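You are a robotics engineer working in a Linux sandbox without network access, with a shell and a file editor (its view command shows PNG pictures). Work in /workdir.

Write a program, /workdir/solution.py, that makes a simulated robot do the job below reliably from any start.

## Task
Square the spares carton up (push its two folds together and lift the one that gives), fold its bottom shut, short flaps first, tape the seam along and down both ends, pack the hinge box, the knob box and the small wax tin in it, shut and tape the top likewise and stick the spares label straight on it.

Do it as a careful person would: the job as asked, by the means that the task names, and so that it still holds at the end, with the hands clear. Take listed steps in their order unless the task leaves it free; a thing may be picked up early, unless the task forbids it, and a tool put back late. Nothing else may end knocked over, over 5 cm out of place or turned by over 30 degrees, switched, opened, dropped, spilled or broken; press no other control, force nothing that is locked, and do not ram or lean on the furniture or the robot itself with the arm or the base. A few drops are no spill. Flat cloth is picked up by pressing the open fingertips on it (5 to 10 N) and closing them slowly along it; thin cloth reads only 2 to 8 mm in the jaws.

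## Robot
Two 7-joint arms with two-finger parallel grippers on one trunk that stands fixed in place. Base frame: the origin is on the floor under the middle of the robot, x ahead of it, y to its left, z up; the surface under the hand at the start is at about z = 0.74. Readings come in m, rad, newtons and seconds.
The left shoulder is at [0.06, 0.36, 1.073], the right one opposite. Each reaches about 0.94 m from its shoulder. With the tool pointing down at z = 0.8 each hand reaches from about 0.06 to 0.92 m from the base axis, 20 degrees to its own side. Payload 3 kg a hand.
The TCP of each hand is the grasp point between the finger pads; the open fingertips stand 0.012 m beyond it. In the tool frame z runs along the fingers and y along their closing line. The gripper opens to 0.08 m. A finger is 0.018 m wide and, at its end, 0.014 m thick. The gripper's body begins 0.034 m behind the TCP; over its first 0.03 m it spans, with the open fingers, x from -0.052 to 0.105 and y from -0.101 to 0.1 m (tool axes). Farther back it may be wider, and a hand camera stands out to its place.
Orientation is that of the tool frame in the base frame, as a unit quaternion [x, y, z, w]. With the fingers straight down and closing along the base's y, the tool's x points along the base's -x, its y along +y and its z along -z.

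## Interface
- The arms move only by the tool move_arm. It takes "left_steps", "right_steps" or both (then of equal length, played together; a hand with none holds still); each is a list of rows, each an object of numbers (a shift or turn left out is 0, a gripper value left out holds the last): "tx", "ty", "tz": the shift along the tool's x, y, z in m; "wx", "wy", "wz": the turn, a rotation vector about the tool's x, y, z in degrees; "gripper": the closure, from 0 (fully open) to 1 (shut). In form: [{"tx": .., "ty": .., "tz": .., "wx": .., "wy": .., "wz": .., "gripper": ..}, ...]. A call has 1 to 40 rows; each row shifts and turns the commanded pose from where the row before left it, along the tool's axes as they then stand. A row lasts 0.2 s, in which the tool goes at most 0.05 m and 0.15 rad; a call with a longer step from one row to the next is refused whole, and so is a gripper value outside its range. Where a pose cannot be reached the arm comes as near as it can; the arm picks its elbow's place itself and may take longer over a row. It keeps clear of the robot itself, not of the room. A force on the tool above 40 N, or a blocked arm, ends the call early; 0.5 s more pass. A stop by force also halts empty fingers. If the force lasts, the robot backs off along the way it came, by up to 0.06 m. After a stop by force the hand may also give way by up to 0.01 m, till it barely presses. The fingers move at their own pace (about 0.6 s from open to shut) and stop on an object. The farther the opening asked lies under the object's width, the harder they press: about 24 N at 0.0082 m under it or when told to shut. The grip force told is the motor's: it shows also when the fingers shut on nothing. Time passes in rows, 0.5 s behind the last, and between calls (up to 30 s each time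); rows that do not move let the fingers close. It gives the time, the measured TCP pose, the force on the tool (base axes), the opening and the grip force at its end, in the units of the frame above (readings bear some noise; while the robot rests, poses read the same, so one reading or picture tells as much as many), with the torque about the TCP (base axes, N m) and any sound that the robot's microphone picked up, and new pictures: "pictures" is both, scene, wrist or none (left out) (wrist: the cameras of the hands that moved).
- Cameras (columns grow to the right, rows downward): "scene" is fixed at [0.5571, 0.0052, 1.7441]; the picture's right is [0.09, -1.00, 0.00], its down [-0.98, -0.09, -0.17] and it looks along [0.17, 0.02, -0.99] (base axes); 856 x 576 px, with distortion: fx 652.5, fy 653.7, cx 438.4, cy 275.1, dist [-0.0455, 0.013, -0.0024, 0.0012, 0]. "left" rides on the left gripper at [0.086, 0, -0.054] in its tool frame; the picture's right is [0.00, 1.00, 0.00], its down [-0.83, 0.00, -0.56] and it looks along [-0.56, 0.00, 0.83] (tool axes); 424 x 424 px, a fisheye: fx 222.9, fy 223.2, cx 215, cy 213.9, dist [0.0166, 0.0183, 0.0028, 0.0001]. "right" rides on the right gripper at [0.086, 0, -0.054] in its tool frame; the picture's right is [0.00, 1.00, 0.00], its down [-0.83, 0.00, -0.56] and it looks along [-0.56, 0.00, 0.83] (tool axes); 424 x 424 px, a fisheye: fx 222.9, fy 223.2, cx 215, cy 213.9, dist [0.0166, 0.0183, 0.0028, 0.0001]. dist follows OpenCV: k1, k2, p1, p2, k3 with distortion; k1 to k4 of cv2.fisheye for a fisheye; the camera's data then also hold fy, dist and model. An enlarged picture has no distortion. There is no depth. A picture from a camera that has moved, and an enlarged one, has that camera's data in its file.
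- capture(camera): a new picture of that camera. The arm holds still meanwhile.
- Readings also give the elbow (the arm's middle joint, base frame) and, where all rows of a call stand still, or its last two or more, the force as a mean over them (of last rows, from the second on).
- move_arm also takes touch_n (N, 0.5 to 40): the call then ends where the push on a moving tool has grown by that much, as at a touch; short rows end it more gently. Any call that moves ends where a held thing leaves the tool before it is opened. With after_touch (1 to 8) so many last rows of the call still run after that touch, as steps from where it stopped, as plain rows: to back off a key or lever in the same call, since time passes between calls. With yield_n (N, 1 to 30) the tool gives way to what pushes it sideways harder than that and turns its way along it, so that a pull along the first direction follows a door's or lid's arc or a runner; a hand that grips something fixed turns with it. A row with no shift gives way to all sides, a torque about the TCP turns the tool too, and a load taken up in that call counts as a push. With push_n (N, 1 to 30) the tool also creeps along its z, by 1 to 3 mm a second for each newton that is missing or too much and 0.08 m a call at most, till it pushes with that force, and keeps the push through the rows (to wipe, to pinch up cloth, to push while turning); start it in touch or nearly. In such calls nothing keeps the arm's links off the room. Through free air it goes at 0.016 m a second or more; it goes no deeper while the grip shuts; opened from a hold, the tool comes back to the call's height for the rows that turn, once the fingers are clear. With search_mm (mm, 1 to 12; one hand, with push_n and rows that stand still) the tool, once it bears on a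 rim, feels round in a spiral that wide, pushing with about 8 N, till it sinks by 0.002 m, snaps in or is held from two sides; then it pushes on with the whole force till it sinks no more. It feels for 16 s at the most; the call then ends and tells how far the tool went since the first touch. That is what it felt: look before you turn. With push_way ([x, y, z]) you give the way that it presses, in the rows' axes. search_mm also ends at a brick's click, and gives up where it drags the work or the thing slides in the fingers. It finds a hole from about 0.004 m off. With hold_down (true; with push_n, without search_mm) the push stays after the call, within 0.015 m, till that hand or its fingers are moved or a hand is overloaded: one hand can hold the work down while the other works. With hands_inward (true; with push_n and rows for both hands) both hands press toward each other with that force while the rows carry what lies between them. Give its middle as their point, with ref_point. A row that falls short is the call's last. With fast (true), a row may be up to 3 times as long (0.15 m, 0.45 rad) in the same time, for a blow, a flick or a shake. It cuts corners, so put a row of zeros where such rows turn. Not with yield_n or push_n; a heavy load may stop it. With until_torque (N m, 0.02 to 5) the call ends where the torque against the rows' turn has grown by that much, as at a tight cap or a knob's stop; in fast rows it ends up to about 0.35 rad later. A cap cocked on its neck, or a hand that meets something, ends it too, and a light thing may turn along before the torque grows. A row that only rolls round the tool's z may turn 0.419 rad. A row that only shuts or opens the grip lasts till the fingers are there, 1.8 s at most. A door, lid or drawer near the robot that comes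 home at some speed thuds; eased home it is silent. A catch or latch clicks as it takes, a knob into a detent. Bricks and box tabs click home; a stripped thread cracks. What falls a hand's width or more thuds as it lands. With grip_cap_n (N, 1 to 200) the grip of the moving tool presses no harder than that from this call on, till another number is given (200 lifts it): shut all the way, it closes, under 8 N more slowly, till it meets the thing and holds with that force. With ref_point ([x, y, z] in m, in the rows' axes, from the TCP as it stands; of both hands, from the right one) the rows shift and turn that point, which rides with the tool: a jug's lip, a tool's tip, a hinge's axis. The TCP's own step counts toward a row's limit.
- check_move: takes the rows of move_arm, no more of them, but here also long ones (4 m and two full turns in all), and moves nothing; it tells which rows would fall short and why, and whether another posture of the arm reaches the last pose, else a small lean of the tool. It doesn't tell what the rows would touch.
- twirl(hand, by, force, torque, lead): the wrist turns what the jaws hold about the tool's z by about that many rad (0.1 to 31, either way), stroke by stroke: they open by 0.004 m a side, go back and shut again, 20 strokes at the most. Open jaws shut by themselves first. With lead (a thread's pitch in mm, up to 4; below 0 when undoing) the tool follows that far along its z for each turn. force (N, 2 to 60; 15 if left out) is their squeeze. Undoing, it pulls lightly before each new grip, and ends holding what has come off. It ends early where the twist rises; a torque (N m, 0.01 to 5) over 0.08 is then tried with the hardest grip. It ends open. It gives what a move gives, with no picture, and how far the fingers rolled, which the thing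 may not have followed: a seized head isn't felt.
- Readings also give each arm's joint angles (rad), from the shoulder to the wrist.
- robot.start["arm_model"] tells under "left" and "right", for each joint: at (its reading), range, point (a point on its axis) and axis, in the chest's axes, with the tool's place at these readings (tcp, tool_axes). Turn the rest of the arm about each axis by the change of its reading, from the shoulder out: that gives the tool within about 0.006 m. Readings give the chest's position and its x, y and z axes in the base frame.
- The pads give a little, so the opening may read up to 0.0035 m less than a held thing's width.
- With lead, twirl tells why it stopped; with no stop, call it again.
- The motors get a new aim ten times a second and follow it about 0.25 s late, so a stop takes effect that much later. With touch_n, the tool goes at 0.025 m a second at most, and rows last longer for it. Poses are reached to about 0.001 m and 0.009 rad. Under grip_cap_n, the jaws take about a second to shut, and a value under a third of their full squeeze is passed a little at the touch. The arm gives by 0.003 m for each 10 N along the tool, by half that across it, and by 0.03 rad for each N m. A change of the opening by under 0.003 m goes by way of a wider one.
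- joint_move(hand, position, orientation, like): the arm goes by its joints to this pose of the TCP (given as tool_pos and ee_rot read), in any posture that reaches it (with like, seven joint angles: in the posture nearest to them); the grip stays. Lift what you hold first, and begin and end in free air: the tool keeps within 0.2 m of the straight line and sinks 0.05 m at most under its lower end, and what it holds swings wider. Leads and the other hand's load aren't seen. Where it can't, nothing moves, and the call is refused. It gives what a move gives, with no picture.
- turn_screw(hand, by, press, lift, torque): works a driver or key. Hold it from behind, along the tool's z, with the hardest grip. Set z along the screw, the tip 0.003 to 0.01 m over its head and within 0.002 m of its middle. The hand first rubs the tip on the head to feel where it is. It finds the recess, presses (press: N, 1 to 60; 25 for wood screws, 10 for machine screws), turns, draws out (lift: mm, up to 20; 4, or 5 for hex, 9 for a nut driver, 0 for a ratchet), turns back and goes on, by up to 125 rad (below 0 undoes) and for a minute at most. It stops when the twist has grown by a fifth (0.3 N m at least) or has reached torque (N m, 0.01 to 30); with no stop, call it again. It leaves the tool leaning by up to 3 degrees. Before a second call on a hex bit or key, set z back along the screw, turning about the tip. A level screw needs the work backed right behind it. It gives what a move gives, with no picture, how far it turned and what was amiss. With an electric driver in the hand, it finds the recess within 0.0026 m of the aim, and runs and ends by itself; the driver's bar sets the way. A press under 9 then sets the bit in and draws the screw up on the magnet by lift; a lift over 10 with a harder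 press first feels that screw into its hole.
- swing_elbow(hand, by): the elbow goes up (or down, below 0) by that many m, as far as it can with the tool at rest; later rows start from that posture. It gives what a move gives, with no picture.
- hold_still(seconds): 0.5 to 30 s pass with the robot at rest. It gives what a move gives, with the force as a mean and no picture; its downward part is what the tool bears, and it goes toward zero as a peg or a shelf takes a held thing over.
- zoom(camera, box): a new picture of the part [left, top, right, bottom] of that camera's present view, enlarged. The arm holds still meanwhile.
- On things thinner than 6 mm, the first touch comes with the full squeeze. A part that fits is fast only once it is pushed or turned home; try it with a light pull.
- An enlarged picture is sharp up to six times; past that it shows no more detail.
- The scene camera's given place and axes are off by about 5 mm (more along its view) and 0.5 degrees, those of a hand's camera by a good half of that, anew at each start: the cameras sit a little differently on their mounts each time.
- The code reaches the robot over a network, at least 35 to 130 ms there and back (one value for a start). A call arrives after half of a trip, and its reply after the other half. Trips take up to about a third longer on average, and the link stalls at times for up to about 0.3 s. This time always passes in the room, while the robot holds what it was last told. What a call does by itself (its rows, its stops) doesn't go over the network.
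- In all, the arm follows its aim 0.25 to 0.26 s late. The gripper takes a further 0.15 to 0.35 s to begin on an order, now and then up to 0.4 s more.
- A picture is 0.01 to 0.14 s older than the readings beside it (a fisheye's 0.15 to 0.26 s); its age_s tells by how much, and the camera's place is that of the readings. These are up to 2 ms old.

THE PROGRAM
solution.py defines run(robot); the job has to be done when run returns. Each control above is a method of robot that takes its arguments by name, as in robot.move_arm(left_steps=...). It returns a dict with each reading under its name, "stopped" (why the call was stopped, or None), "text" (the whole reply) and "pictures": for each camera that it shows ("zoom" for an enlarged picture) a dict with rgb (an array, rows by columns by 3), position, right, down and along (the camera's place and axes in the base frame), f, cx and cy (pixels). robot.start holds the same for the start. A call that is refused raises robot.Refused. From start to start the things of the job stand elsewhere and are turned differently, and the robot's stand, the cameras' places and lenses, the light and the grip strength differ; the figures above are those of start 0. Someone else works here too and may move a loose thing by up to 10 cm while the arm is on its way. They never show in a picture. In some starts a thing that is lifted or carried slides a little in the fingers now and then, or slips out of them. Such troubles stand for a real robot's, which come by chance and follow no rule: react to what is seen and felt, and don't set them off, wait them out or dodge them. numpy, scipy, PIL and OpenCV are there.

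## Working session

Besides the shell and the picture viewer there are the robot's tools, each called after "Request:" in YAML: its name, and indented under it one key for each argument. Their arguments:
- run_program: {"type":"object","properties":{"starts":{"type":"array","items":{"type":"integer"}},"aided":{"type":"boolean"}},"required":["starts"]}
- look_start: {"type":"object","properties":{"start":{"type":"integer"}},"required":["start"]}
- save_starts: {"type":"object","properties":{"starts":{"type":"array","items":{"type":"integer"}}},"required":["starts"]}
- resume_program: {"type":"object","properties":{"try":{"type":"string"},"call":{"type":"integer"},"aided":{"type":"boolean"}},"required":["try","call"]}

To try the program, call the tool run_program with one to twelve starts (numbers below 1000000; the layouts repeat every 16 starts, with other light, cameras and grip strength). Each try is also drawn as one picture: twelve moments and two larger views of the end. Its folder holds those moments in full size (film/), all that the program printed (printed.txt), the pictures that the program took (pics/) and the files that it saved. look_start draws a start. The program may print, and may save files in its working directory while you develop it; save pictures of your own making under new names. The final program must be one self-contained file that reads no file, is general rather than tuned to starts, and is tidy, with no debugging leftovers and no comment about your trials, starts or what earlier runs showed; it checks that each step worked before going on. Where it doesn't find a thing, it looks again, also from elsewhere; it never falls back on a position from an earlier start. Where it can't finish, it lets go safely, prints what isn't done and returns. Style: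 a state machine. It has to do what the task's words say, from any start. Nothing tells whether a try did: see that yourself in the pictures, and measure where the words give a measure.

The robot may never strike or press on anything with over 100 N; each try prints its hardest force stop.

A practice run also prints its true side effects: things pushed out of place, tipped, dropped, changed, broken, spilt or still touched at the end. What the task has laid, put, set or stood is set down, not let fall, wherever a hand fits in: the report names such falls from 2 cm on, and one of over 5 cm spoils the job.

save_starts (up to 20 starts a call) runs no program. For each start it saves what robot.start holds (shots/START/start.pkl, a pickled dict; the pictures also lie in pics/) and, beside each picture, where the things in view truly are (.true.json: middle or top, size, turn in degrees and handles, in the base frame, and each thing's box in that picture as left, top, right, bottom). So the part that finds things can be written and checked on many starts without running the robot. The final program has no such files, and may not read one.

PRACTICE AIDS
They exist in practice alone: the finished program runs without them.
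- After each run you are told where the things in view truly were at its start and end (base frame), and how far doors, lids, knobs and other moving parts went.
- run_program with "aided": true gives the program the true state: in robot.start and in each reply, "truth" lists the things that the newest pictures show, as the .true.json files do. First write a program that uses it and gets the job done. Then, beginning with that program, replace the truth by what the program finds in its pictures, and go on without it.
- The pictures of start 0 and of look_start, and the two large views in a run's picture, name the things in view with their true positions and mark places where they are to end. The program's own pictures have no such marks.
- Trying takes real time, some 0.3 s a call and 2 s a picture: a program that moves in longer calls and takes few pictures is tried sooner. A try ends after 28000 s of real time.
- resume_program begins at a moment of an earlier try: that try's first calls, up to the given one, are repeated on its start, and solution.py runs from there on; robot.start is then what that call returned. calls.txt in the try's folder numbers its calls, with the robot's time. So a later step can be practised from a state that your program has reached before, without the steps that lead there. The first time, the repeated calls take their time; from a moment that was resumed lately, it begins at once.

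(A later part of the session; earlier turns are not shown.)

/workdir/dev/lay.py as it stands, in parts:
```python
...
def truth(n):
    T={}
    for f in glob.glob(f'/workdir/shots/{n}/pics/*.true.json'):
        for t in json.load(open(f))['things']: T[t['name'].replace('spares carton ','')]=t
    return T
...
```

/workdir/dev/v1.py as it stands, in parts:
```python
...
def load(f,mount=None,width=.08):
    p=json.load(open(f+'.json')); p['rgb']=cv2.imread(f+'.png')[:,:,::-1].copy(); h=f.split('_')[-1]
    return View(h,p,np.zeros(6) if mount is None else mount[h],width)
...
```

```bash
cd /workdir; python3 dev/lg.py 036_start209 100 143; cat dev/kin.py dev/v5.py dev/v6.py dev/v1.py dev/mt.py
```

```text
100 t240 spread_back_flap:1084 L[.646 .066 .998] f[.2 -.3 0.] w39.5 R[.642 -.112 .981] f[-.5 1.3 0.] w40.3
101 t243 views<inspect:760<spread_back_flap:1085 L[.557 .102 1.176] f[-.1 -.6 -.2] w39.5 R[.557 -.202 1.175] f[-.4 0. .4] w40.3
fit shaded card [.643 -.041 -1.53 86.512 -2.698 -26.591 58.82 68.011] score .78 from [.643 -.05 -1.258]
fit shaded card [.643 -.041 -1.566 86.552 -2.7 -26.48 58.638 68.048] score .78 from [.643 -.05 -1.258]
fit shaded card [.643 -.041 -1.539 86.541 -2.704 -26.564 58.742 67.991] score .78 from [.643 -.041 -1.53]
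fit shaded card [.643 -.041 -1.567 86.551 -2.707 -26.468 58.617 68.049] score .78 from [.643 -.041 -1.53]
STATE fold_long_flaps after call 102 t244 inverted
103 t247 fold_long_flaps:1097 L[.643 -.021 .979] f[.8 .9 .6] w79.3 R[.639 -.134 1.026] f[.3 .6 -.3] w40.3
104 t249 fold_long_flaps:1099 L[.643 -.02 .937] f[2.8 2.3 9.7] w79.3
105 t250 fold_long_flaps:1100 R[.641 -.132 1.011] f[-.4 1. 2.2] w40.3
106 t253 fold_long_flaps:1101 R[.643 -.083 .998] f[.7 -2.2 .2] w40.3
107 t256 fold_long_flaps:1102 L[.646 .101 1.035] f[.1 .2 -.3] w79.3
108 t259 fold_long_flaps:1104 L[.646 .099 .98] f[.4 -.1 1.1] w39.5 R[.641 -.095 .985] f[.3 .4 .2] w40.3
109 t262 fold_long_flaps:1106 L[.643 .012 .981] f[.6 -.3 .1] w39.5
110 t264 fold_long_flaps:1111 L[.65 .001 .955] f[-.2 5.6 1.9] w39.7 R[.649 -.082 .962] f[1.3 -8.1 3.2] w40.3 STOP row 11 (left hand): the force on the tool passed its limit at 41 N (the readings are f
SETBACK fold_long_flaps: Setback('the arm stopped in row 11 (left hand): the force on the tool passed its limit at 41 N (the readings are from after the stop); the commanded pose is now the measured o
111 t267 let_go L[.651 0. 1.07] f[.7 .8 -.5] w39.5
112 t269 let_go R[.648 -.078 1.071] f[.1 -.5 -.3] w40.3
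STATE take_stock after call 112 t269 inverted
113 t272 views<table_views<find:736 L[.608 .26 1.127] f[0. 1. 0.] w39.5 R[.609 -.261 1.127] f[-.2 -.2 -.4] w40.3
fit red [.667 -.536 65.156 .74] score .93 from [.667 -.535 65.186]
fit blue [.595 .256 24.034 .74] score 1.00 from [.595 .256 24.241]
fit green [.748 .257 126.757 .74] score .67 from [.749 .256 126.817]
fit yellow [.82 .358 14.591 .74] score .55 from [.823 .356 14.803]
fit yellow [.822 .357 14.882 .74] score .79 from [.823 .356 14.803]
115 t276 views<inspect:760<take_stock:1324 L[.556 .111 1.176] f[.1 -.1 -.7] w39.5 R[.555 -.191 1.175] f[-.2 0. -.3] w40.3
fit shaded card [.649 -.008 -3.683 88.16 -3.386 -4.494 57.798 68.439] score .72 from [.643 -.041 -1.53]
fit shaded card [.649 -.008 -3.728 88.22 -3.242 -4.993 65.947 67.605] score .72 from [.643 -.041 -1.53]
fit shaded card [.649 -.008 -3.794 88.32 -3.502 -3.55 65.903 67.602] score .73 from [.643 -.041 -1.53]
fit shaded card [.649 -.007 -4.316 88.922 -2.941 89.825 86.401 87.069] score .59 from [.643 -.041 -1.53]
fit shaded card [.649 -.006 -5.152 89.219 88.561 90.714 91.171 89.87] score .53 from [.643 -.041 -1.53]
fit shaded card [.649 -.008 -3.638 88.145 -3.47 -4.702 57.798 68.492] score .73 from [.643 -.041 0.]
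fit shaded card [.648 -.007 -2.463 86.515 -6.008 3.382 2.125 .338] score .58 from [.643 -.041 -1.53]
fit shaded card [.649 -.008 -3.683 88.16 -3.386 -4.494 57.798 68.439] score .72 from [.643 -.041 -1.53]
fit shaded card [.649 -.008 -3.676 88.139 -3.454 -4.701 57.783 68.627] score .72 from [.649 -.008 -3.794]
fit shaded card [.649 -.008 -3.734 88.222 -3.291 -4.874 65.86 67.437] score .72 from [.649 -.008 -3.794]
fit shaded card [.649 -.008 -3.751 88.237 -3.532 -3.855 65.773 67.405] score .72 from [.649 -.008 -3.794]
fit shaded card [.649 -.005 -5.88 89.793 39.298 88.269 86.082 86.785] score .50 from [.649 -.008 -3.794]
fit shaded card [.649 -.006 -5.308 89.368 88.669 90.552 91.123 89.753] score .52 from [.649 -.008 -3.794]
fit shaded card [.649 -.008 -3.676 88.139 -3.454 -4.701 57.783 68.627] score .72 from [.649 -.008 -3.794]
fit shaded card [.649 -.008 -3.676 88.139 -3.454 -4.701 57.783 68.627] score .72 from [.649 -.008 -3.794]
fit shaded card [.649 -.008 -3.676 88.139 -3.454 -4.701 57.783 68.627] score .72 from [.649 -.008 -3.794]
fit shaded card [.648 -.007 -2.539 86.598 -5.862 3.153 2.153 .354] score .56 from [.649 -.008 -3.794]
fit shaded card [.649 -.008 -3.676 88.139 -3.454 -4.701 57.783 68.627] score .72 from [.649 -.008 -3.794]
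STATE turn_lengthwise after call 116 t277 inverted
117 t284 stand_by L[.551 .279 1.103] f[-.1 .1 .2] w39.5
118 t288 swivel R[.643 -.09 1.047] f[.7 -.1 1.] w45.4
119 t290 swivel R[.643 -.089 .987] f[-.7 .2 0.] w45.4
120 t292 grip R[.643 -.089 .987] f[.2 .4 3.2] w3.2
121 t293 swivel R[.64 -.132 .988] f[0. -.8 -.5] w3.2
122 t294 grip R[.64 -.132 .988] f[.2 .5 -.1] w40.4
123 t299 views<inspect L[.553 .102 1.172] f[.5 -.9 -.8] w39.5 R[.553 -.202 1.175] f[.6 -1.2 1.1] w40.4
fit shaded card [.643 -.047 -1.593 88.897 -.273 -4.389 65.511 67.771] score .75 from [.64 -.05 0.]
fit shaded card [.643 -.046 -1.767 89.006 -.43 -4.12 65.521 67.9] score .75 from [.649 -.008 -3.794]
fit shaded card [.643 -.046 -1.78 89.033 -.469 -4.091 65.568 67.722] score .75 from [.643 -.047 -1.593]
fit shaded card [.643 -.046 -1.78 89.033 -.469 -4.091 65.568 67.722] score .75 from [.643 -.047 -1.593]
STATE spread_back_flap after call 124 t300 inverted
125 t303 spread_back_flap:1082 L[.642 .02 1.005] f[.3 -.6 -.2] w39.5 R[.644 -.107 .98] f[0. -.4 .5] w40.4
126 t305 spread_back_flap:1083 L[.649 .084 .964] f[-1.3 -3.6 4.5] w40.0 R[.638 -.122 .981] f[0. 1.2 1.6] w40.4
127 t307 spread_back_flap:1084 L[.65 .068 .997] f[1. -.3 -.4] w39.4 R[.638 -.111 .981] f[0. .5 -.4] w40.4
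128 t310 views<inspect:760<spread_back_flap:1085 L[.555 .101 1.177] f[.3 -.5 .3] w39.4 R[.555 -.2 1.177] f[-.1 -.1 0.] w40.4
fit shaded card [.641 -.046 -1.474 85.909 -2.143 -29.839 62.928 68.417] score .75 from [.643 -.047 -1.593]
fit shaded card [.641 -.041 -4.027 88.345 -3.017 -14.567 64.461 68.284] score .70 from [.643 -.047 -1.593]
fit shaded card [.641 -.046 -1.478 85.909 -2.141 -29.845 62.935 68.397] score .75 from [.641 -.046 -1.474]
fit shaded card [.641 -.041 -3.948 88.275 -3.111 -14.989 64.378 68.321] score .70 from [.641 -.046 -1.474]
STATE fold_long_flaps after call 129 t311 inverted
130 t314 fold_long_flaps:1097 L[.641 -.023 .978] f[-.1 .1 -.5] w79.6 R[.638 -.139 1.027] f[-.6 .3 .4] w40.4
131 t316 fold_long_flaps:1099 L[.641 -.028 .934] f[-.6 .3 3.6] w79.3
132 t317 fold_long_flaps:1100 R[.638 -.136 1.017] f[-2.6 .1 11.6] w40.3
133 t320 fold_long_flaps:1101 R[.641 -.089 1.002] f[-2. -2.9 10.8] w40.2
134 t323 fold_long_flaps:1102 L[.645 .093 1.035] f[.6 -.1 .2] w79.5
135 t325 fold_long_flaps:1104 L[.643 .099 .976] f[.2 .2 .5] w39.4 R[.64 -.097 .989] f[.9 0. 7.4] w40.3
136 t328 fold_long_flaps:1106 L[.643 .006 .983] f[1. 2.8 3.] w39.8
137 t331 fold_long_flaps:1111 L[.642 -.021 .952] f[-2. -5.5 25.4] w39.2 R[.641 -.072 .946] f[2.1 5.4 13.6] w39.9
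138 t333 fold_long_flaps:1113 L[.644 .036 1.03] f[1.1 .4 0.] w39.2 R[.64 -.126 1.03] f[0. -.5 0.] w40.4
139 t335 views<inspect:760<fold_long_flaps:1114 L[.552 .103 1.173] f[-.8 -.5 -.4] w39.2 R[.553 -.199 1.176] f[-.2 .3 -.2] w40.4
141 t338 lift_elbow:239<inspect:763<fold_long_flaps:1114 JM [.4 -.2 0. 2.2 .5 .9 -.9] -> [.4 -.2 0. 2.2 .4 .8 -.8]
fit shaded card [.639 -.079 -3.25 90.817 61.673 30.254 87.322 87.061] score .62 from [.641 -.046 -1.474]
fit shaded card [.639 -.077 -3.536 90.717 29.344 -46.37 63.967 68.646] score .54 from [.641 -.046 -1.474]
fit shaded card [.639 -.079 -3.25 90.817 61.673 30.254 87.322 87.061] score .62 from [.641 -.046 -1.474]
fit shaded card [.639 -.08 -2.402 90.081 30.384 29.754 87.33 87.233] score .79 from [.641 -.106 -1.474]
fit shaded card [.639 -.08 -2.447 90.139 30.346 29.805 87.342 87.198] score .79 from [.639 -.08 -2.402]
fit shaded card [.639 -.077 -3.519 90.795 29.485 -33.297 62.902 68.653] score .55 from [.639 -.08 -2.402]
SETBACK fold_long_flaps: Setback('the long flaps did not stay folded')
142 t340 let_go L[.552 .103 1.173] f[.5 .3 .6] w39.2
143 t340 let_go R[.554 -.199 1.176] f[-.6 1. .5] w40.4
STATE take_stock after call 143 t340 inverted

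import pickle,numpy as np
from lib import *
_st=pickle.load(open('/workdir/shots/0/start.pkl','rb'))
def K(a): return np.array([[0,-a[2],a[1]],[a[2],0,-a[0]],[-a[1],a[0],0]])
class Kin:
    def __init__(s,h,st=_st):
        m=st['arm_model'][h]; s.at=np.array(m['at']); s.lo,s.hi=np.array(m['range']).T
        s.P=np.array(m['point'])+st['chest position']; s.A=np.array([unit(a) for a in m['axis']])
        s.T=pose(np.array(m['tcp'])+st['chest position'],Rot.from_matrix(np.array(m['tool_axes']).T).as_matrix())
        s.K=[K(a) for a in s.A]; s.K2=[k@k for k in s.K]
    def fk(s,q):
        R=np.eye(3); t=np.zeros(3); P=[];A=[]
        for i in range(7):
            P.append(R@s.P[i]+t); A.append(R@s.A[i]); d=q[i]-s.at[i]
            Ri=np.eye(3)+np.sin(d)*s.K[i]+(1-np.cos(d))*s.K2[i]
            t=t+R@(s.P[i]-Ri@s.P[i]); R=R@Ri
        return pose(t,R)@s.T,np.array(P),np.array(A)
    def ik(s,T,q,it=60,null=.25):
        q=np.array(q,float); mid=(s.lo+s.hi)/2; half=(s.hi-s.lo)/2
        for i in range(it):
            F,P,A=s.fk(q); e=np.r_[T[:3,3]-F[:3,3],.3*rv(T[:3,:3]@F[:3,:3].T)]
            J=np.vstack([np.cross(A,F[:3,3]-P).T,.3*A.T]); Ji=J.T@inv(J@J.T+1e-4*np.eye(6))
            g=-((q-mid)/half)**5*null*(i<it-6)
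            dq=Ji@e+(np.eye(7)-Ji@J)@g; dq*=min(1,.3/(np.abs(dq).max()+1e-9)); q=np.clip(q+dq,s.lo,s.hi)
        return q,np.linalg.norm(e)
    def margin(s,q): return np.minimum(q-s.lo,s.hi-q)
    def path(s,Ts,q=None,show=True,names=None):
        q=s.at if q is None else q; prev=s.fk(q)[0]; worst=9; err=0
        for k,T in enumerate(Ts):
            n=int(nsteps(prev,T,.05,.2))+1; em=0
            for j in range(n): q,e=s.ik(blend(prev,T,(j+1)/n),q,14); em=max(em,e)
            q,e=s.ik(T,q,25); prev=T; m=s.margin(q); worst=min(worst,m.min()); err=max(err,e)
            if show: print(names[k] if names else k,T[:3,3].round(2),'q',q.round(2),'m%.2f j%d e%.3f/%.3f'%(m.min(),m.argmin()+1,e,em),'elbow',s.fk(q)[1][3].round(2))
        return q,worst,err
from v1 import *
import re,ast,pickle,os
def shots(run):
    """{call: (views, truth)} of a run"""
    d=f'/workdir/runs/{run}'; rows=[ast.literal_eval(l) for l in open(d+'/states.txt')]
    M=dict(dict((a[1],b) for a,b in rows[-1][2][1])['mounts'][1] and [(a[1],np.array(b[1])) for a,b in dict((a[1],b) for a,b in rows[-1][2][1])['mounts'][1]])
    calls=[(int(m[1]),dict(zip(re.findall(r' ([LR])\[',l),map(float,re.findall(r' w(-?[\d.]+)',l))))) for l in open(d+'/log.txt') if (m:=re.match(r'  (\d+) t\d+ rest:\d+<views',l))]
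    fs=sorted({os.path.basename(f)[:-4] for f in glob.glob(d+'/pics/*.png')},key=lambda f:(int(f.split('_')[0]),f)); ks=sorted({int(f.split('_')[0]) for f in fs})[1:]
    T=dict(pickle.load(open(d+'/truth.pkl','rb'))) if os.path.exists(d+'/truth.pkl') else {}
    return {n:([load(f'{d}/pics/{f}',M,w[f.split('_')[1][0].upper()]/1000) for f in fs if int(f.split('_')[0])==k and 'scene' not in f and f.split('_')[1][0].upper() in w],{t['name'].replace('spares carton ',''):t for t in T.get(n,[])}) for (n,w),k in zip(calls,ks)}
from v5 import *
def tru(T,post):
    W=[T.get(k) for k in('spares carton','back wall','left wall','right wall')]
    for a,b in ((0,1),(2,3)):
        if W[a] and W[b]: return (np.array(W[a]['centre'])+W[b]['centre'])[:2]/2
def cases(run):
    S=shots(run); L=open(f'/workdir/runs/{run}/log.txt').read().split('STATE '); rows=[ast.literal_eval(l) for l in open(f'/workdir/runs/{run}/states.txt')]
    for r in rows:
        c=dict((a[1],b) for a,b in r[2][1])['carton']
        if c[0]=='C' and r[0] in S and len(S[r[0]][0])==2: yield r[0],Carton(c[1],0,0,0).adjusted(c[2]),*S[r[0]]
if __name__=='__main__':
  base=COLOURS['card']
  alts=[base,(lambda r,g,b:(r-b+.3)/.75+.6*np.clip(5-b,0,1),(1,0,-1)),(lambda r,g,b:(r-b+.35)/.6+.5*np.clip(5-b,0,1),(1,0,-1))]
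  for run in ('030_start3','030_start9'):
    for n,c,V,T in cases(run):
        t=tru(T,c.posture); o=f'{n} {c.posture[:3]}'
        for a in alts:
            COLOURS['card']=a
            for v in V: v.maps={}
            f,s=replace(c,x=c.x+.012,y=c.y-.012,yaw=c.yaw+3).fit(V); o+=f' | {s:.2f} {(np.array([f.x,f.y])-t)*1000 if t is not None else ""} {f.yaw:.1f} {f.shear:.1f} f{f.front:.0f} b{f.back:.0f}'
        k='top' if c.posture=='upright' else 'bottom'
        print(o,'| T',T.get('spares carton',{}).get('yaw'),T.get('left wall',{}).get('now'),*[T.get(f'{w} {k} flap',{}).get('now') for w in('front','back')])
import sys,json,glob,time
exec(open('/workdir/src/p1.py').read()+open('/workdir/src/p2.py').read())
np.set_printoptions(precision=1,suppress=True,linewidth=170)
def load(f,mount=None,width=.08):
    p=json.load(open(f+'.json')); p['rgb']=cv2.imread(f+'.png')[:,:,::-1].copy(); h=f.split('_')[-1]
    return View(h,p,np.zeros(6) if mount is None else mount[h],width)
def err(p,t,per=360): return np.r_[(p[:2]-t[:2])*1000,wrap(p[2]-t[2],per)]
def draw(v,colour,solids,reach=3,s=2,crop=None):
    im=cv2.resize(v.picture['rgb'],None,fx=s,fy=s,interpolation=cv2.INTER_CUBIC); f,g,sh=v.outline(solids); c=np.concatenate(solids)
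    px=v.pixels(c[f]+sh*(c[g]-c[f]))
    for p in px: cv2.circle(im,tuple(np.int32((p+.5)*s)),1,(255,0,255),-1)
    for p in v.match(colour,solids,reach).edges: cv2.circle(im,tuple(np.int32((p+.5)*s)),1,(0,255,0),-1)
    if crop:
        m=np.int32(np.clip((px.min(0)+px.max(0))/2*s-crop/2,0,424*s-crop)); im=im[m[1]:m[1]+crop,m[0]:m[0]+crop]
    return im
def save(ims,cols):
    ims=ims+[0*ims[0]]*(-len(ims)%cols)
    cv2.imwrite('/workdir/pics/m.png',np.vstack([np.hstack(ims[i:i+cols]) for i in range(0,len(ims),cols)])[:,:,::-1])
if __name__=='__main__':
  for d in sorted(glob.glob('/workdir/runs/028*')):
    T=json.load(open(d+'/truth.json')); M={h:np.zeros(6) for h in SIDE}
    V={k:[load(f'{d}/pics/{k:03d}_{h}',M) for h in SIDE] for k in (2,5,8,10,13)}
    i=T['spares carton inside']; c=np.array(i['top'])+rot(Z,i['yaw']+90)@[.045,-.08,0]; ft=np.array([c[0],c[1],i['yaw']+90])
    t0=time.time(); p,s=FLAT.search(V[2]); print(d[-8:],'flat',err(p,ft),'%.2f %.1fs'%(s,time.time()-t0),end=' ')
    n,s=fit(V[2]+V[5]+V[8],'card',FLAT.model,[*p,*[0]*12],[.02,.02,5]+([.002]*3+[.004]*3)*2,(6,4,3,3),True)
    print('cal',err(n,ft),'%.2f'%s,n[3:]*1000)
    for h,m in zip(SIDE,n[3:].reshape(2,6)): M[h][:]=m
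    for th,nm,per,more in ((HINGES,'hinge box',180,[(13,0)]),(KNOBS,'knob box',180,[(10,0)]),(TIN,'small wax tin',1e-9,[]),(GUN,'red tape gun',360,[(10,1)]),(LABEL,'spares label',360,[(13,1)])):
        t=np.array([*T[nm]['centre'][:2],T[nm]['yaw']]); t0=time.time(); p,s=th.search(V[2]); o=f'   {nm[:5]} {err(p,t,per)} {s:.2f} {time.time()-t0:.1f}s'
        for k,j in more: q,s=th.fit([V[k][j]],p); o+=f' near {err(q,t,per)} {s:.2f}'
        print(o)
import sys,glob,os
from PIL import Image,ImageDraw
# mt.py cols width globs...
cols,w=int(sys.argv[1]),int(sys.argv[2]); fs=[f for g in sys.argv[3:] for f in sorted(glob.glob('/workdir/'+g)) if not os.path.basename(f).startswith('000') or '000' in g]
ims=[Image.open(f).convert('RGB') for f in fs]
ims=[i.resize((w,int(i.height*w/i.width)),Image.LANCZOS) for i in ims]
rows=[ims[i:i+cols] for i in range(0,len(ims),cols)]
W=Image.new('RGB',(w*min(cols,len(ims)),sum(max(i.height for i in r) for r in rows))); y=k=0
for r in rows:
    for j,i in enumerate(r):
        ImageDraw.Draw(i).text((3,3),fs[k].split('/')[3][-8:]+' '+os.path.basename(fs[k])[:-4],fill=(255,255,0)); k+=1; W.paste(i,(j*w,y))
    y+=max(i.height for i in r)
W.save('/workdir/pics/m.png'); print(len(fs),W.size)
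```

```bash
cd /workdir; for r in 036_start200 036_start205 036_start208 036_start213 036_start219 036_start209; do echo == $r; python3 dev/lg.py $r 0 999 | grep -E "^[0-9]+ t[0-9]+ fold_long_flaps:(1099|1101|1104|1106|1111)|STATE fold_long" | cut -c1-140 | sed 's/fold_long_flaps//'; done; head -c 1500 runs/036_start200/calls.txt
```

```text
== 036_start200
STATE  after call 79 t192 inverted
81 t198 :1099 L[.639 -.025 .934] f[-.7 .3 3.4] w79.7
83 t202 :1101 R[.639 -.089 1.] f[.7 -3.6 6.8] w39.9
85 t208 :1104 L[.638 .098 .98] f[-.1 .1 -.5] w39.7 R[.638 -.098 .989] f[-.2 -1.4 3.5] w39.9
86 t211 :1106 L[.642 .026 .991] f[-1. 4.2 .3] w39.8 STOP row 12 (left hand): the force on the tool passed its limit at 41 N (
STATE  after call 98 t240 inverted
100 t245 :1099 L[.641 -.02 .933] f[-.3 -.1 3.2] w79.7
102 t249 :1101 R[.641 -.084 .999] f[-1.4 -2.6 2.3] w40.2
104 t254 :1104 L[.646 .102 .98] f[-.4 -.7 -.9] w39.8 R[.641 -.094 .988] f[.7 -1.1 4.6] w40.2
105 t257 :1106 L[.646 .028 .99] f[-7.3 30.9 11.5] w40.2
106 t260 :1111 L[.642 -.013 .941] f[-1.1 -1.9 3.8] w39.9 R[.64 -.067 .941] f[1.2 2.8 4.1] w40.2
STATE  after call 240 t605 upright
242 t610 :1099 L[.639 -.03 .855] f[1.8 -.5 3.5] w80.0 [hardest press of base, trunk or arm so far: 34 N]
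244 t614 :1101 R[.64 -.095 .918] f[-.6 -3.7 1.8] w40.0 [hardest press of base, trunk or arm so far: 34 N]
246 t620 :1104 L[.64 .091 .901] f[0. -.5 .3] w40.2 R[.64 -.104 .909] f[.9 -1.1 6.2] w40.0 [hardest press of base, trunk or ar
247 t623 :1106 L[.64 .005 .903] f[-1.8 4.7 0.] w40.2 [hardest press of base, trunk or arm so far: 34 N]
248 t626 :1111 L[.638 -.023 .861] f[.2 -3.3 4.9] w40.2 R[.638 -.076 .86] f[0. 3.2 5.6] w40.0 [hardest press of base, trunk or
== 036_start205
STATE  after call 89 t214 inverted
91 t220 :1099 L[.644 -.022 .938] f[-1. 2.6 10.5] w79.8
93 t224 :1101 R[.642 -.087 .997] f[2.3 -4. 3.8] w40.4
95 t230 :1104 L[.643 .1 .981] f[.1 1.2 .3] w39.7 R[.642 -.095 .988] f[1. 0. 6.2] w40.1
96 t233 :1106 L[.642 .01 .983] f[-.4 2.7 3.2] w40.1
97 t236 :1111 L[.643 -.015 .94] f[2.8 -4.1 6.5] w39.8 R[.642 -.07 .939] f[-1.3 2.4 5.4] w40.1
== 036_start208
STATE  after call 101 t226 inverted
103 t231 :1099 L[.638 .065 .934] f[-.8 .5 4.3] w79.6
105 t236 :1101 R[.639 .001 1.] f[2.1 -3.7 9.] w40.3
107 t242 :1104 L[.639 .187 .98] f[.1 0. -.3] w39.7 R[.638 -.008 .986] f[.1 -1.3 2.] w40.2
108 t245 :1106 L[.643 .136 .994] f[.5 4.2 -.3] w39.8 STOP row 10 (left hand): the force on the tool passed its limit at 46 N 
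STATE  after call 129 t293 inverted
131 t298 :1099 L[.642 .056 .933] f[-.3 .2 2.8] w79.7
133 t302 :1101 R[.641 -.008 .998] f[-.2 -3.3 4.1] w40.1
135 t307 :1104 L[.643 .18 .978] f[.2 .1 0.] w39.8 R[.642 -.018 .988] f[-.7 -1.6 5.9] w40.1
136 t310 :1106 L[.641 .089 .983] f[-2.5 4.9 0.] w39.9
137 t313 :1111 L[.641 .062 .94] f[-.4 -2.6 4.3] w39.6 R[.64 .008 .941] f[.1 3.6 4.9] w40.4
STATE  after call 270 t651 upright
272 t656 :1099 L[.64 .061 .854] f[1. -2.1 2.] w79.6 [hardest press of base, trunk or arm so far: 44 N]
274 t660 :1101 R[.639 -.002 .922] f[-.6 -1.3 9.3] w40.2 [hardest press of base, trunk or arm so far: 44 N]
276 t666 :1104 L[.639 .181 .901] f[-1.2 -.1 .6] w39.5 R[.64 -.013 .908] f[.1 -1.4 5.6] w40.1 [hardest press of base, trunk or
277 t669 :1106 L[.64 .093 .904] f[-.5 4.9 .7] w39.5 [hardest press of base, trunk or arm so far: 44 N]
278 t671 :1111 L[.639 .067 .861] f[-.6 -2.5 4.9] w39.7 R[.638 .013 .86] f[.3 3.6 5.1] w40.2 [hardest press of base, trunk or 
== 036_start213
STATE  after call 99 t236 inverted
101 t241 :1099 L[.642 .024 .933] f[1.8 -1.5 4.7] w79.7
103 t245 :1101 R[.641 -.04 1.] f[-1.6 -3.4 5.3] w39.8
105 t251 :1104 L[.643 .147 .979] f[-.1 -.2 .8] w40.2 R[.64 -.048 .991] f[0. 1.1 7.1] w40.1
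106 t254 :1106 L[.642 .057 .984] f[-3.4 3.2 3.] w40.4
107 t256 :1111 L[.643 .031 .94] f[1. -2.8 6.2] w39.9 R[.64 -.022 .94] f[-.9 2. 4.5] w39.8
STATE  after call 242 t594 upright
244 t600 :1099 L[.641 .022 .855] f[-1.1 -.4 4.1] w80.0
246 t604 :1101 R[.641 -.042 .921] f[-2.3 -2.6 6.3] w40.1
248 t610 :1104 L[.64 .142 .903] f[.7 -.1 0.] w39.9 R[.642 -.052 .91] f[-1. -1.2 5.7] w40.2
249 t613 :1106 L[.641 .056 .902] f[-.9 4.9 1.9] w39.9
250 t616 :1111 L[.639 .028 .86] f[-.4 -3.3 5.3] w39.9 R[.641 -.026 .861] f[-.1 3.3 6.] w40.2
== 036_start219
STATE  after call 66 t156 inverted
68 t161 :1099 L[.639 -.028 .934] f[1.4 -.3 3.4] w79.4
70 t165 :1101 R[.64 -.093 .999] f[.2 -2.1 4.8] w40.3
72 t171 :1104 L[.639 .097 .979] f[-.9 -.1 -.1] w40.0 R[.64 -.101 .991] f[.8 .3 7.6] w40.4
73 t174 :1106 L[.638 .005 .984] f[-2. 2.1 3.9] w40.1
74 t176 :1111 L[.637 -.021 .94] f[-1.7 -2.6 6.] w39.6 R[.639 -.075 .94] f[-.6 3.1 3.9] w40.1
== 036_start209
STATE  after call 102 t244 inverted
104 t249 :1099 L[.643 -.02 .937] f[2.8 2.3 9.7] w79.3
106 t253 :1101 R[.643 -.083 .998] f[.7 -2.2 .2] w40.3
108 t259 :1104 L[.646 .099 .98] f[.4 -.1 1.1] w39.5 R[.641 -.095 .985] f[.3 .4 .2] w40.3
109 t262 :1106 L[.643 .012 .981] f[.6 -.3 .1] w39.5
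110 t264 :1111 L[.65 .001 .955] f[-.2 5.6 1.9] w39.7 R[.649 -.082 .962] f[1.3 -8.1 3.2] w40.3 STOP row 11 (left hand): the fo
STATE  after call 129 t311 inverted
131 t316 :1099 L[.641 -.028 .934] f[-.6 .3 3.6] w79.3
133 t320 :1101 R[.641 -.089 1.002] f[-2. -2.9 10.8] w40.2
135 t325 :1104 L[.643 .099 .976] f[.2 .2 .5] w39.4 R[.64 -.097 .989] f[.9 0. 7.4] w40.3
136 t328 :1106 L[.643 .006 .983] f[1. 2.8 3.] w39.8
137 t331 :1111 L[.642 -.021 .952] f[-2. -5.5 25.4] w39.2 R[.641 -.072 .946] f[2.1 5.4 13.6] w39.9
1 2.0 s move_arm
2 3.0 s move_arm
3 10.4 s move_arm
4 11.4 s move_arm
5 16.0 s move_arm
6 17.0 s move_arm
7 20.0 s move_arm
8 21.4 s joint_move
9 24.8 s move_arm
10 25.8 s move_arm
11 27.6 s move_arm
12 29.8 s move_arm
13 31.7 s move_arm
14 33.8 s move_arm
15 36.1 s move_arm
16 38.2 s move_arm
17 39.2 s move_arm
18 41.0 s move_arm
19 43.8 s move_arm
20 47.2 s move_arm
21 48.2 s move_arm
22 50.0 s move_arm
23 52.2 s move_arm
24 53.9 s move_arm
25 55.9 s move_arm
26 59.1 s move_arm
27 61.1 s move_arm
28 62.1 s move_arm
29 63.9 s move_arm
30 67.5 s move_arm
31 68.5 s move_arm
32 71.4 s move_arm
33 73.2 s move_arm
34 76.6 s move_arm
35 78.1 s move_arm
36 81.5 s move_arm
37 82.5 s move_arm
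38 86.0 s move_arm
39 88.0 s move_arm
40 89.2 s move_arm
41 91.5 s move_arm
42 94.1 s move_arm
43 98.3 s move_arm
44 100.9 s move_arm
45 103.6 s move_arm
46 106.2 s move_arm
47 108.0 s move_arm
48 110.8 s move_arm
49 115.0 s move_arm
50 116.0 s move_arm
51 118.8 s move_arm
52 120.0 s joint_move
53 122.8 s move_arm
54 124.7 s move_arm
55 126.1 s move_arm
56 129.3 s move_arm
57 131.4 s move_arm
58 134.0 s move_arm
59 135.0 s move_arm
60 139.8 s joint_move
61 144.7 s move_arm
62 149.7 s move_arm
63 152.5 s move_arm
64 156.0 s move_arm
65 157.0 s move_arm
66 159.9 s move_arm
67 161.9 s move_arm
68 163.7 s move_arm
69 165.1 s move_arm
70 169.5 s move_arm
71 170.8 s move_arm
72 175.7 s move_arm
73 176.7 s move_arm
74 177.9 s joint_move
75 184.6 s move_arm
76 187.1 s move_arm
77 188.9 s move_arm
78 191
```

```bash
cd /workdir; python3 - <<'E'
import pickle
T=dict(pickle.load(open('runs/036_start200/truth.pkl','rb')))
print(T.keys())
for t in T[79]: print({k:v for k,v in t.items() if k not in('box',)})
E
python3 dev/lg.py 036_start219 76 101
```

```text
dict_keys([2, 4, 6, 10, 21, 31, 37, 50, 59, 65, 73, 79, 90, 92, 97, 109, 120, 149, 161, 166, 170, 186, 189, 205, 208, 218, 226, 232, 240, 251, 261])
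{'name': 'spares carton', 'centre': [0.634, -0.13, 0.871], 'size': [0.22, 0.101, 0.004], 'yaw': 0.0, 'tilt': 90, 'foot_top_z': [0.821, 0.922]}
{'name': 'hinge box', 'centre': [0.819, 0.38, 0.755], 'size': [0.1, 0.048, 0.03], 'yaw': 128.0, 'tilt': 0, 'foot_top_z': [0.74, 0.77]}
{'name': 'spares carton inside', 'top': [0.634, -0.048, 0.916], 'size': [0.208, 0.148], 'yaw': 0.0}
{'name': 'knob box', 'centre': [0.721, 0.281, 0.758], 'size': [0.085, 0.052, 0.036], 'yaw': 87.0, 'tilt': 0, 'foot_top_z': [0.74, 0.776]}
{'name': 'small wax tin', 'centre': [0.581, 0.279, 0.757], 'size': [0.056, 0.056, 0.034], 'yaw': 45.0, 'tilt': 0, 'foot_top_z': [0.74, 0.774]}
{'name': 'spares label', 'centre': [0.874, -0.389, 0.815], 'size': [0.076, 0.114, 0.0], 'yaw': -94.0, 'tilt': 0, 'foot_top_z': [0.814, 0.816]}
{'name': 'spares carton front bottom flap', 'centre': [0.634, -0.131, 0.963], 'handles': [[0.598, -0.132, 0.995]], 'moves': 'turns', 'axis': [-1.0, 0.0, 0.0], 'pivot': [0.634, -0.13, 0.922], 'now': -2.1, 'shut_open': [90.0, 0.0]}
{'name': 'spares carton back bottom flap', 'centre': [0.643, 0.054, 0.957], 'handles': [[0.679, 0.071, 0.985]], 'moves': 'turns', 'axis': [1.0, 0.0, 0.0], 'pivot': [0.643, 0.034, 0.922], 'now': -30.4, 'shut_open': [90.0, 0.0]}
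{'name': 'spares carton left bottom flap', 'centre': [0.564, -0.05, 0.935], 'handles': [[0.595, -0.026, 0.948]], 'moves': 'turns', 'axis': [0.06, 1.0, 0.0], 'pivot': [0.527, -0.048, 0.918], 'now': 66.1, 'shut_open': [90.0, 0.0]}
{'name': 'spares carton back wall', 'centre': [0.643, 0.034, 0.871], 'moves': 'turns', 'axis': [0.0, 0.0, 1.0], 'pivot': [0.753, 0.032, 0.871], 'now': 93.4, 'shut_open': [90.0, 0.0]}
{'name': 'spares carton right bottom flap', 'centre': [0.714, -0.046, 0.936], 'handles': [[0.683, -0.07, 0.95]], 'moves': 'turns', 'axis': [-0.06, -1.0, 0.0], 'pivot': [0.751, -0.048, 0.918], 'now': 64.5, 'shut_open': [90.0, 0.0]}
{'name': 'spares carton left wall', 'centre': [0.527, -0.048, 0.871], 'moves': 'turns', 'axis': [0.0, 0.0, 1.0], 'pivot': [0.533, 0.032, 0.871], 'now': 86.6, 'shut_open': [90.0, 0.0]}
{'name': 'spares carton right wall', 'centre': [0.751, -0.048, 0.871], 'moves': 'turns', 'axis': [0.0, 0.0, 1.0], 'pivot': [0.744, -0.128, 0.871], 'now': 86.6, 'shut_open': [90.0, 0.0]}
{'name': 'spares carton front top flap', 'centre': [0.634, -0.13, 0.78], 'handles': [[0.634, -0.13, 0.748]], 'moves': 'turns', 'axis': [1.0, 0.0, 0.0], 'pivot': [0.634, -0.13, 0.821], 'now': -0.0, 'shut_open': [90.0, 0.0]}
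{'name': 'spares carton back top flap', 'centre': [0.643, 0.032, 0.78], 'handles': [[0.643, 0.031, 0.748]], 'moves': 'turns', 'axis': [-1.0, 0.0, 0.0], 'pivot': [0.643, 0.034, 0.821], 'now': 2.2, 'shut_open': [90.0, 0.0]}
{'name': 'spares carton left top flap', 'centre': [0.526, -0.048, 0.784], 'handles': [[0.525, -0.048, 0.752]], 'moves': 'turns', 'axis': [-0.06, -1.0, 0.0], 'pivot': [0.527, -0.048, 0.825], 'now': -1.4, 'shut_open': [90.0, 0.0]}
76 t180 views<inspect:760<fold_long_flaps:1114 L[.552 .104 1.176] f[.3 .7 -.8] w39.6 R[.551 -.198 1.173] f[.4 -.3 .8] w40.0
fit shaded card [.639 -.054 .026 89.558 42.047 42.178 87.434 86.855] score .87 from [.639 -.047 -.02]
fit shaded card [.639 -.053 -.327 89.716 6.506 -15.664 61.672 66.688] score .54 from [.639 -.047 -.02]
fit shaded card [.639 -.054 .046 89.541 42.071 42.15 87.432 86.864] score .88 from [.639 -.054 .026]
fit shaded card [.639 -.054 -.31 89.701 6.523 -15.668 61.675 66.706] score .54 from [.639 -.054 .026]
STATE tape_seam after call 77 t181 inverted
78 t185 hold_shut L[.609 -.054 1.006] f[-.9 -.2 .1] w79.9
79 t188 hold_shut L[.608 -.053 .984] f[-.1 -.8 1.2] w72.9
80 t189 hold_shut L[.609 -.055 .978] f[.2 .4 1.7] w57.3
81 t191 hold_shut L[.609 -.055 .967] f[.3 -.3 4.] w42.2
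82 t192 hold_shut L[.608 -.056 .953] f[-1.3 -.4 6.4] w30.9
83 t194 press<hold_shut L[.608 -.056 .938] f[-1.3 -.2 8.8] w30.1
84 t195 rest<press<hold_shut:1133 L[.608 -.056 .938] f[-1. 0. 8.8] w30.1
85 t196 press<hold_shut L[.608 -.056 .938] f[-3. .9 14.2] w30.1
86 t200 views<close_in:749<pick_up:803 R[.647 -.507 .891] f[-.7 .3 -.5] w80.1
fit red [.635 -.465 82.781 .74] score .77 from [.636 -.47 83.193]
88 t202 pick_up R[.647 -.503 .804] f[.4 .2 -.2] w44.2
89 t204 pick_up R[.646 -.503 .77] f[.6 .7 .4] w44.2
90 t206 grip<pick_up R[.647 -.504 .77] f[1.4 -1. 2.7] w22.0
91 t208 pick_up R[.647 -.503 .829] f[-.3 -.1 -4.3] w21.7
92 t216 tape_seam:1156 R[.729 -.191 1.133] f[-.2 .7 -4.2] w21.7
93 t219 tape_seam:1156 R[.828 -.054 1.138] f[.1 -.3 -3.6] w21.7
94 t221 tape_seam:1158 R[.816 -.054 1.047] f[.2 -.2 -4.1] w21.7
95 t222 tape_seam:1161 R[.799 -.056 1.048] f[4.8 1.1 -4.3] w22.0
96 t224 tape_seam:1161 R[.795 -.056 1.048] f[3.5 .5 -3.8] w22.4
97 t225 tape_seam:1161 R[.793 -.056 1.047] f[5.2 0. -4.2] w22.5
98 t226 tape_seam:1165 R[.823 -.055 1.046] f[.1 .1 -4.1] w22.1
SETBACK tape_seam: Setback('the tape did not take')
99 t229 let_go L[.61 -.057 1.07] f[.2 .5 .4] w31.4
100 t230 let_go R[.824 -.055 1.07] f[-.3 .3 -4.6] w22.1
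101 t232 put_gun_back:1140<let_go R[.64 -.126 1.113] f[-1.7 -1.7 -3.7] w22.1 STOP row 9 (left hand): the force on the tool passed its limit at 40 N (the readings are from
STATE take_stock after call 101 t232 inverted
```

```bash
cd /workdir; for r in 036_start200 036_start205 036_start208 036_start213 036_start219; do echo == $r; python3 dev/lg.py $r 0 999 | grep -E "^[0-9]+ t[0-9]+ (tape_seam:(1161|1162|1167|1168|1169)|press<hold_shut|rest<press<hold_shut)|STATE tape|^fit red" | cut -c1-110 | sed 's/tape_seam//;s/\[hardest.*//' | tail -n +3; done
```

```text
== 036_start200
STATE  after call 110 t266 inverted
116 t278 press<hold_shut L[.61 -.037 .938] f[.2 .2 8.5] w30.7
117 t280 rest<press<hold_shut:1133 L[.61 -.037 .938] f[-.2 -1. 8.6] w30.7
118 t281 press<hold_shut L[.61 -.037 .938] f[-1. 1.1 15.1] w30.7
fit red [.708 -.568 98.815 .74] score .90 from [.71 -.571 99.645]
128 t309 :1161 R[.801 -.046 1.048] f[3.4 0. -4.2] w21.7 HEARD rip
129 t313 :1168 R[.78 -.044 1.11] f[.4 .4 -3.1] w21.7
130 t316 :1169 R[.719 -.042 1.113] f[.8 -.6 2.7] w21.7 HEARD snap, rip
STATE  after call 251 t631 upright
257 t643 press<hold_shut L[.609 -.047 .859] f[-2.1 1.9 9.9] w30.6 
258 t644 rest<press<hold_shut:1133 L[.609 -.047 .859] f[-2.1 1.6 10.] w30.8 
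259 t646 press<hold_shut L[.609 -.047 .859] f[-3.6 4.4 15.1] w30.8 
fit red [.706 -.569 99.753 .74] score .83 from [.708 -.568 98.815]
269 t674 :1161 R[.8 -.047 .969] f[3.2 .6 -3.6] w21.9 HEARD rip 
270 t678 :1168 R[.779 -.046 1.031] f[1.4 .8 1.8] w21.9 HEARD snap, rip, rip 
271 t680 :1169 R[.717 -.047 1.035] f[-.6 -1.1 2.5] w21.9 HEARD rip 
== 036_start205
107 t254 press<hold_shut L[.613 -.059 .939] f[.8 .9 7.9] w30.3
108 t256 rest<press<hold_shut:1133 L[.613 -.059 .939] f[-.1 .8 7.9] w30.3
109 t257 press<hold_shut L[.613 -.059 .938] f[-.6 .1 13.9] w30.3
fit red [.663 -.481 89.608 .74] score .74 from [.664 -.486 90.567]
119 t286 :1161 R[.804 -.062 1.048] f[4. .1 -4.1] w21.8
120 t288 :1161 R[.802 -.061 1.049] f[4.5 -.3 -4.6] w22.1 HEARD rip
121 t291 :1168 R[.782 -.06 1.11] f[.2 .2 -.5] w21.7 HEARD rip, rip
122 t294 :1169 R[.72 -.059 1.113] f[.2 -.5 -1.2] w21.7 HEARD rip
fit red [.663 -.484 91.119 .74] score .77 from [.663 -.481 89.608]
fit red [.663 -.484 91.088 .74] score .78 from [.663 -.484 91.119]
fit red [.663 -.484 91.063 .74] score .79 from [.663 -.484 91.088]
== 036_start208
STATE  after call 141 t319 inverted
147 t331 press<hold_shut L[.611 .041 .938] f[-1.5 1.6 9.9] w30.2
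148 t332 rest<press<hold_shut:1133 L[.611 .041 .938] f[.5 -.7 9.8] w30.2
149 t333 press<hold_shut L[.611 .04 .938] f[-.9 .4 14.7] w30.2
fit red [.638 -.331 92.897 .74] score .60 from [.639 -.335 93.262]
fit red [.638 -.331 92.894 .74] score .60 from [.64 -.333 90.]
159 t361 :1161 R[.803 .038 1.047] f[3.6 -.1 -3.4] w22.0 HEARD rip
160 t364 :1168 R[.782 .038 1.11] f[.5 .2 -.8] w22.0 HEARD snap, rip
161 t367 :1169 R[.72 .039 1.113] f[-.7 -.6 .7] w21.9 HEARD rip
STATE  after call 282 t678 upright
288 t691 press<hold_shut L[.609 .038 .859] f[.3 -.1 8.9] w30.5 
289 t692 rest<press<hold_shut:1133 L[.609 .038 .859] f[1.1 -1.2 8.8] w30.5 
290 t693 press<hold_shut L[.609 .038 .859] f[-.3 .9 14.9] w30.5 
fit red [.637 -.331 93.693 .74] score .63 from [.638 -.331 92.894]
fit red [.637 -.331 93.691 .74] score .63 from [.64 -.333 90.]
300 t720 :1161 R[.8 .036 .968] f[3.1 .3 -3.6] w22.0 HEARD rip, snap, rip 
301 t724 :1168 R[.779 .037 1.032] f[.6 .9 1.1] w22.0 HEARD snap, rip 
302 t727 :1169 R[.718 .037 1.035] f[-.2 -.3 1.7] w21.8 HEARD rip 
== 036_start213
STATE  after call 111 t263 inverted
117 t275 press<hold_shut L[.612 .002 .938] f[.7 -.5 9.7] w30.9
118 t276 rest<press<hold_shut:1133 L[.612 .002 .938] f[1.2 -1.5 9.] w30.9
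119 t277 press<hold_shut L[.612 .002 .938] f[-.1 .9 14.2] w30.9
fit red [.652 -.371 79.169 .74] score .68 from [.649 -.377 79.256]
129 t304 :1161 R[.803 -.002 1.048] f[4.2 0. -4.1] w21.9 HEARD rip
130 t308 :1168 R[.782 -.001 1.109] f[-.6 0. -3.7] w21.9 HEARD rip
131 t310 :1169 R[.72 -.001 1.112] f[.7 0. -2.4] w21.9
STATE  after call 254 t623 upright
260 t634 press<hold_shut L[.61 -.001 .859] f[-.2 .1 10.4] w30.5
261 t635 rest<press<hold_shut:1133 L[.61 -.001 .859] f[-.3 .4 9.1] w30.5
262 t636 press<hold_shut L[.61 -.001 .859] f[0. -1.6 13.7] w30.5
fit red [.653 -.372 79.963 .74] score .46 from [.652 -.371 79.169]
fit red [.653 -.372 79.963 .74] score .46 from [.649 -.373 80.]
fit red [.653 -.377 81.239 .74] score .90 from [.653 -.372 79.963]
STATE  after call 274 t663 upright
280 t678 press<hold_shut L[.609 -.001 .859] f[-1.6 -.9 9.2] w30.3
281 t680 rest<press<hold_shut:1133 L[.609 -.001 .859] f[-.5 -.6 9.5] w30.3
282 t681 press<hold_shut L[.609 -.001 .859] f[-2.1 1.5 15.] w30.4
fit red [.654 -.374 80.925 .74] score .62 from [.653 -.377 81.239]
fit red [.654 -.374 80.923 .74] score .62 from [.654 -.373 80.]
292 t708 :1161 R[.8 -.001 .968] f[2.4 -.1 -5.2] w22.3
293 t709 :1161 R[.799 -.001 .969] f[5. -.8 -3.9] w22.3 HEARD rip
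294 t712 :1168 R[.78 -.001 1.031] f[-.1 -.1 -3.5] w22.3 HEARD rip, rip
295 t715 :1169 R[.718 -.001 1.034] f[.9 -.3 4.] w22.3 HEARD rip
== 036_start219
83 t194 press<hold_shut L[.608 -.056 .938] f[-1.3 -.2 8.8] w30.1
84 t195 rest<press<hold_shut:1133 L[.608 -.056 .938] f[-1. 0. 8.8] w30.1
85 t196 press<hold_shut L[.608 -.056 .938] f[-3. .9 14.2] w30.1
fit red [.635 -.465 82.781 .74] score .77 from [.636 -.47 83.193]
95 t222 :1161 R[.799 -.056 1.048] f[4.8 1.1 -4.3] w22.0
96 t224 :1161 R[.795 -.056 1.048] f[3.5 .5 -3.8] w22.4
97 t225 :1161 R[.793 -.056 1.047] f[5.2 0. -4.2] w22.5
fit red [.636 -.466 84.479 .74] score .77 from [.635 -.465 82.781]
STATE  after call 117 t269 inverted
123 t282 press<hold_shut L[.539 -.063 .938] f[0. 1.7 9.2] w31.1
124 t283 rest<press<hold_shut:1133 L[.539 -.063 .938] f[-1.4 1.5 8.4] w31.1
125 t284 press<hold_shut L[.539 -.064 .938] f[-1.7 .3 14.7] w31.1
fit red [.635 -.463 83.607 .74] score .74 from [.636 -.466 84.479]
135 t311 :1161 R[.724 -.117 1.046] f[3.5 -.2 -5.2] w22.3
136 t313 :1161 R[.721 -.117 1.046] f[4.3 -1.1 -3.3] w22.3
137 t314 :1161 R[.718 -.116 1.047] f[4.1 -1.3 -3.7] w22.5
fit red [.633 -.466 85.602 .74] score .78 from [.635 -.463 83.607]
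fit red [.633 -.466 85.598 .74] score .78 from [.633 -.466 85.602]
```

```bash
cd /workdir; python3 - <<'E'
import pickle
for run in ('036_start219','036_start200','036_start208','036_start213'):
  T=pickle.load(open(f'runs/{run}/truth.pkl','rb'))
  print(run)
  for n,ts in T:
    for t in ts:
        if 'tape' in t['name'] and 'gun' not in t['name'] and n==T[-1][0]: print(n,{k:v for k,v in t.items() if k not in('box',)})
        if 'gun' in t['name'] and run.endswith('219'): print(n,{k:v for k,v in t.items() if k not in('box','name')})
E
ls runs/036_start219/film; cat runs/036_start219/printed.txt
```

```text
036_start219
2 {'centre': [0.635, -0.466, 0.769], 'size': [0.307, 0.125, 0.058], 'yaw': 82.0, 'tilt': 0, 'foot_top_z': [0.74, 0.798], 'handles': [[0.639, -0.561, 0.769]]}
4 {'centre': [0.635, -0.466, 0.769], 'size': [0.307, 0.125, 0.058], 'yaw': 82.0, 'tilt': 0, 'foot_top_z': [0.74, 0.798], 'handles': [[0.639, -0.561, 0.769]]}
6 {'centre': [0.635, -0.466, 0.769], 'size': [0.307, 0.125, 0.058], 'yaw': 82.0, 'tilt': 0, 'foot_top_z': [0.74, 0.798], 'handles': [[0.639, -0.561, 0.769]]}
9 {'centre': [0.635, -0.466, 0.769], 'size': [0.307, 0.125, 0.058], 'yaw': 82.0, 'tilt': 0, 'foot_top_z': [0.74, 0.798], 'handles': [[0.639, -0.561, 0.769]]}
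19 {'centre': [0.635, -0.466, 0.769], 'size': [0.307, 0.125, 0.058], 'yaw': 82.0, 'tilt': 0, 'foot_top_z': [0.74, 0.798], 'handles': [[0.639, -0.561, 0.769]]}
25 {'centre': [0.635, -0.466, 0.769], 'size': [0.307, 0.125, 0.058], 'yaw': 82.0, 'tilt': 0, 'foot_top_z': [0.74, 0.798], 'handles': [[0.639, -0.561, 0.769]]}
87 {'centre': [0.635, -0.466, 0.769], 'size': [0.307, 0.125, 0.058], 'yaw': 82.0, 'tilt': 0, 'foot_top_z': [0.74, 0.798], 'handles': [[0.639, -0.561, 0.769]]}
103 {'centre': [0.648, -0.241, 1.134], 'size': [0.307, 0.125, 0.058], 'yaw': 0.0, 'tilt': 11, 'foot_top_z': [1.076, 1.192], 'handles': [[0.556, -0.258, 1.116]]}
105 {'centre': [0.705, -0.435, 1.132], 'size': [0.307, 0.125, 0.058], 'yaw': 25.0, 'tilt': 10, 'foot_top_z': [1.076, 1.188], 'handles': [[0.629, -0.49, 1.116]]}
107 {'centre': [0.706, -0.112, 1.136], 'size': [0.307, 0.125, 0.058], 'yaw': 0.0, 'tilt': 11, 'foot_top_z': [1.079, 1.192], 'handles': [[0.614, -0.13, 1.118]]}
115 {'centre': [0.635, -0.464, 0.769], 'size': [0.307, 0.125, 0.058], 'yaw': 83.0, 'tilt': 0, 'foot_top_z': [0.74, 0.798], 'handles': [[0.641, -0.559, 0.769]]}
127 {'centre': [0.635, -0.464, 0.769], 'size': [0.307, 0.125, 0.058], 'yaw': 83.0, 'tilt': 0, 'foot_top_z': [0.74, 0.798], 'handles': [[0.641, -0.559, 0.769]]}
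143 {'centre': [0.644, -0.243, 1.135], 'size': [0.307, 0.125, 0.058], 'yaw': 0.0, 'tilt': 12, 'foot_top_z': [1.075, 1.195], 'handles': [[0.553, -0.26, 1.115]]}
145 {'centre': [0.701, -0.437, 1.134], 'size': [0.307, 0.125, 0.058], 'yaw': 25.0, 'tilt': 12, 'foot_top_z': [1.073, 1.195], 'handles': [[0.625, -0.491, 1.115]]}
147 {'centre': [0.701, -0.112, 1.134], 'size': [0.307, 0.125, 0.058], 'yaw': 1.0, 'tilt': 11, 'foot_top_z': [1.075, 1.193], 'handles': [[0.61, -0.13, 1.116]]}
155 {'centre': [0.632, -0.464, 0.769], 'size': [0.307, 0.125, 0.058], 'yaw': 84.0, 'tilt': 0, 'foot_top_z': [0.74, 0.798], 'handles': [[0.64, -0.559, 0.769]]}
164 {'centre': [0.632, -0.464, 0.769], 'size': [0.307, 0.125, 0.058], 'yaw': 84.0, 'tilt': 0, 'foot_top_z': [0.74, 0.798], 'handles': [[0.64, -0.559, 0.769]]}
036_start200
036_start208
036_start213
00_0s.png
01_22s.png
02_46s.png
03_65s.png
04_92s.png
05_118s.png
06_153s.png
07_180s.png
08_229s.png
09_269s.png
10_344s.png
11_410s.png
tape_seam: the tape did not take
while letting go: the arm stopped in row 9 (left hand): the force on the tool passed its limit at 40 N (the readings are from after the stop); the commanded pose is now the measured one
take_stock: the tape gun is not to be seen
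tape_seam: the tape did not take
while letting go: the arm stopped in row 10 (left hand): the force on the tool passed its limit at 44 N (the readings are from after the stop) (hand on the other arm); the commanded pose is now the measured one
take_stock: the tape gun is not to be seen
take_stock: the carton is not as it should be
take_stock: the carton is not as it should be
Not done: tape the bottom, pack the carton, fold the top shut, tape the top, stick the label on.
```

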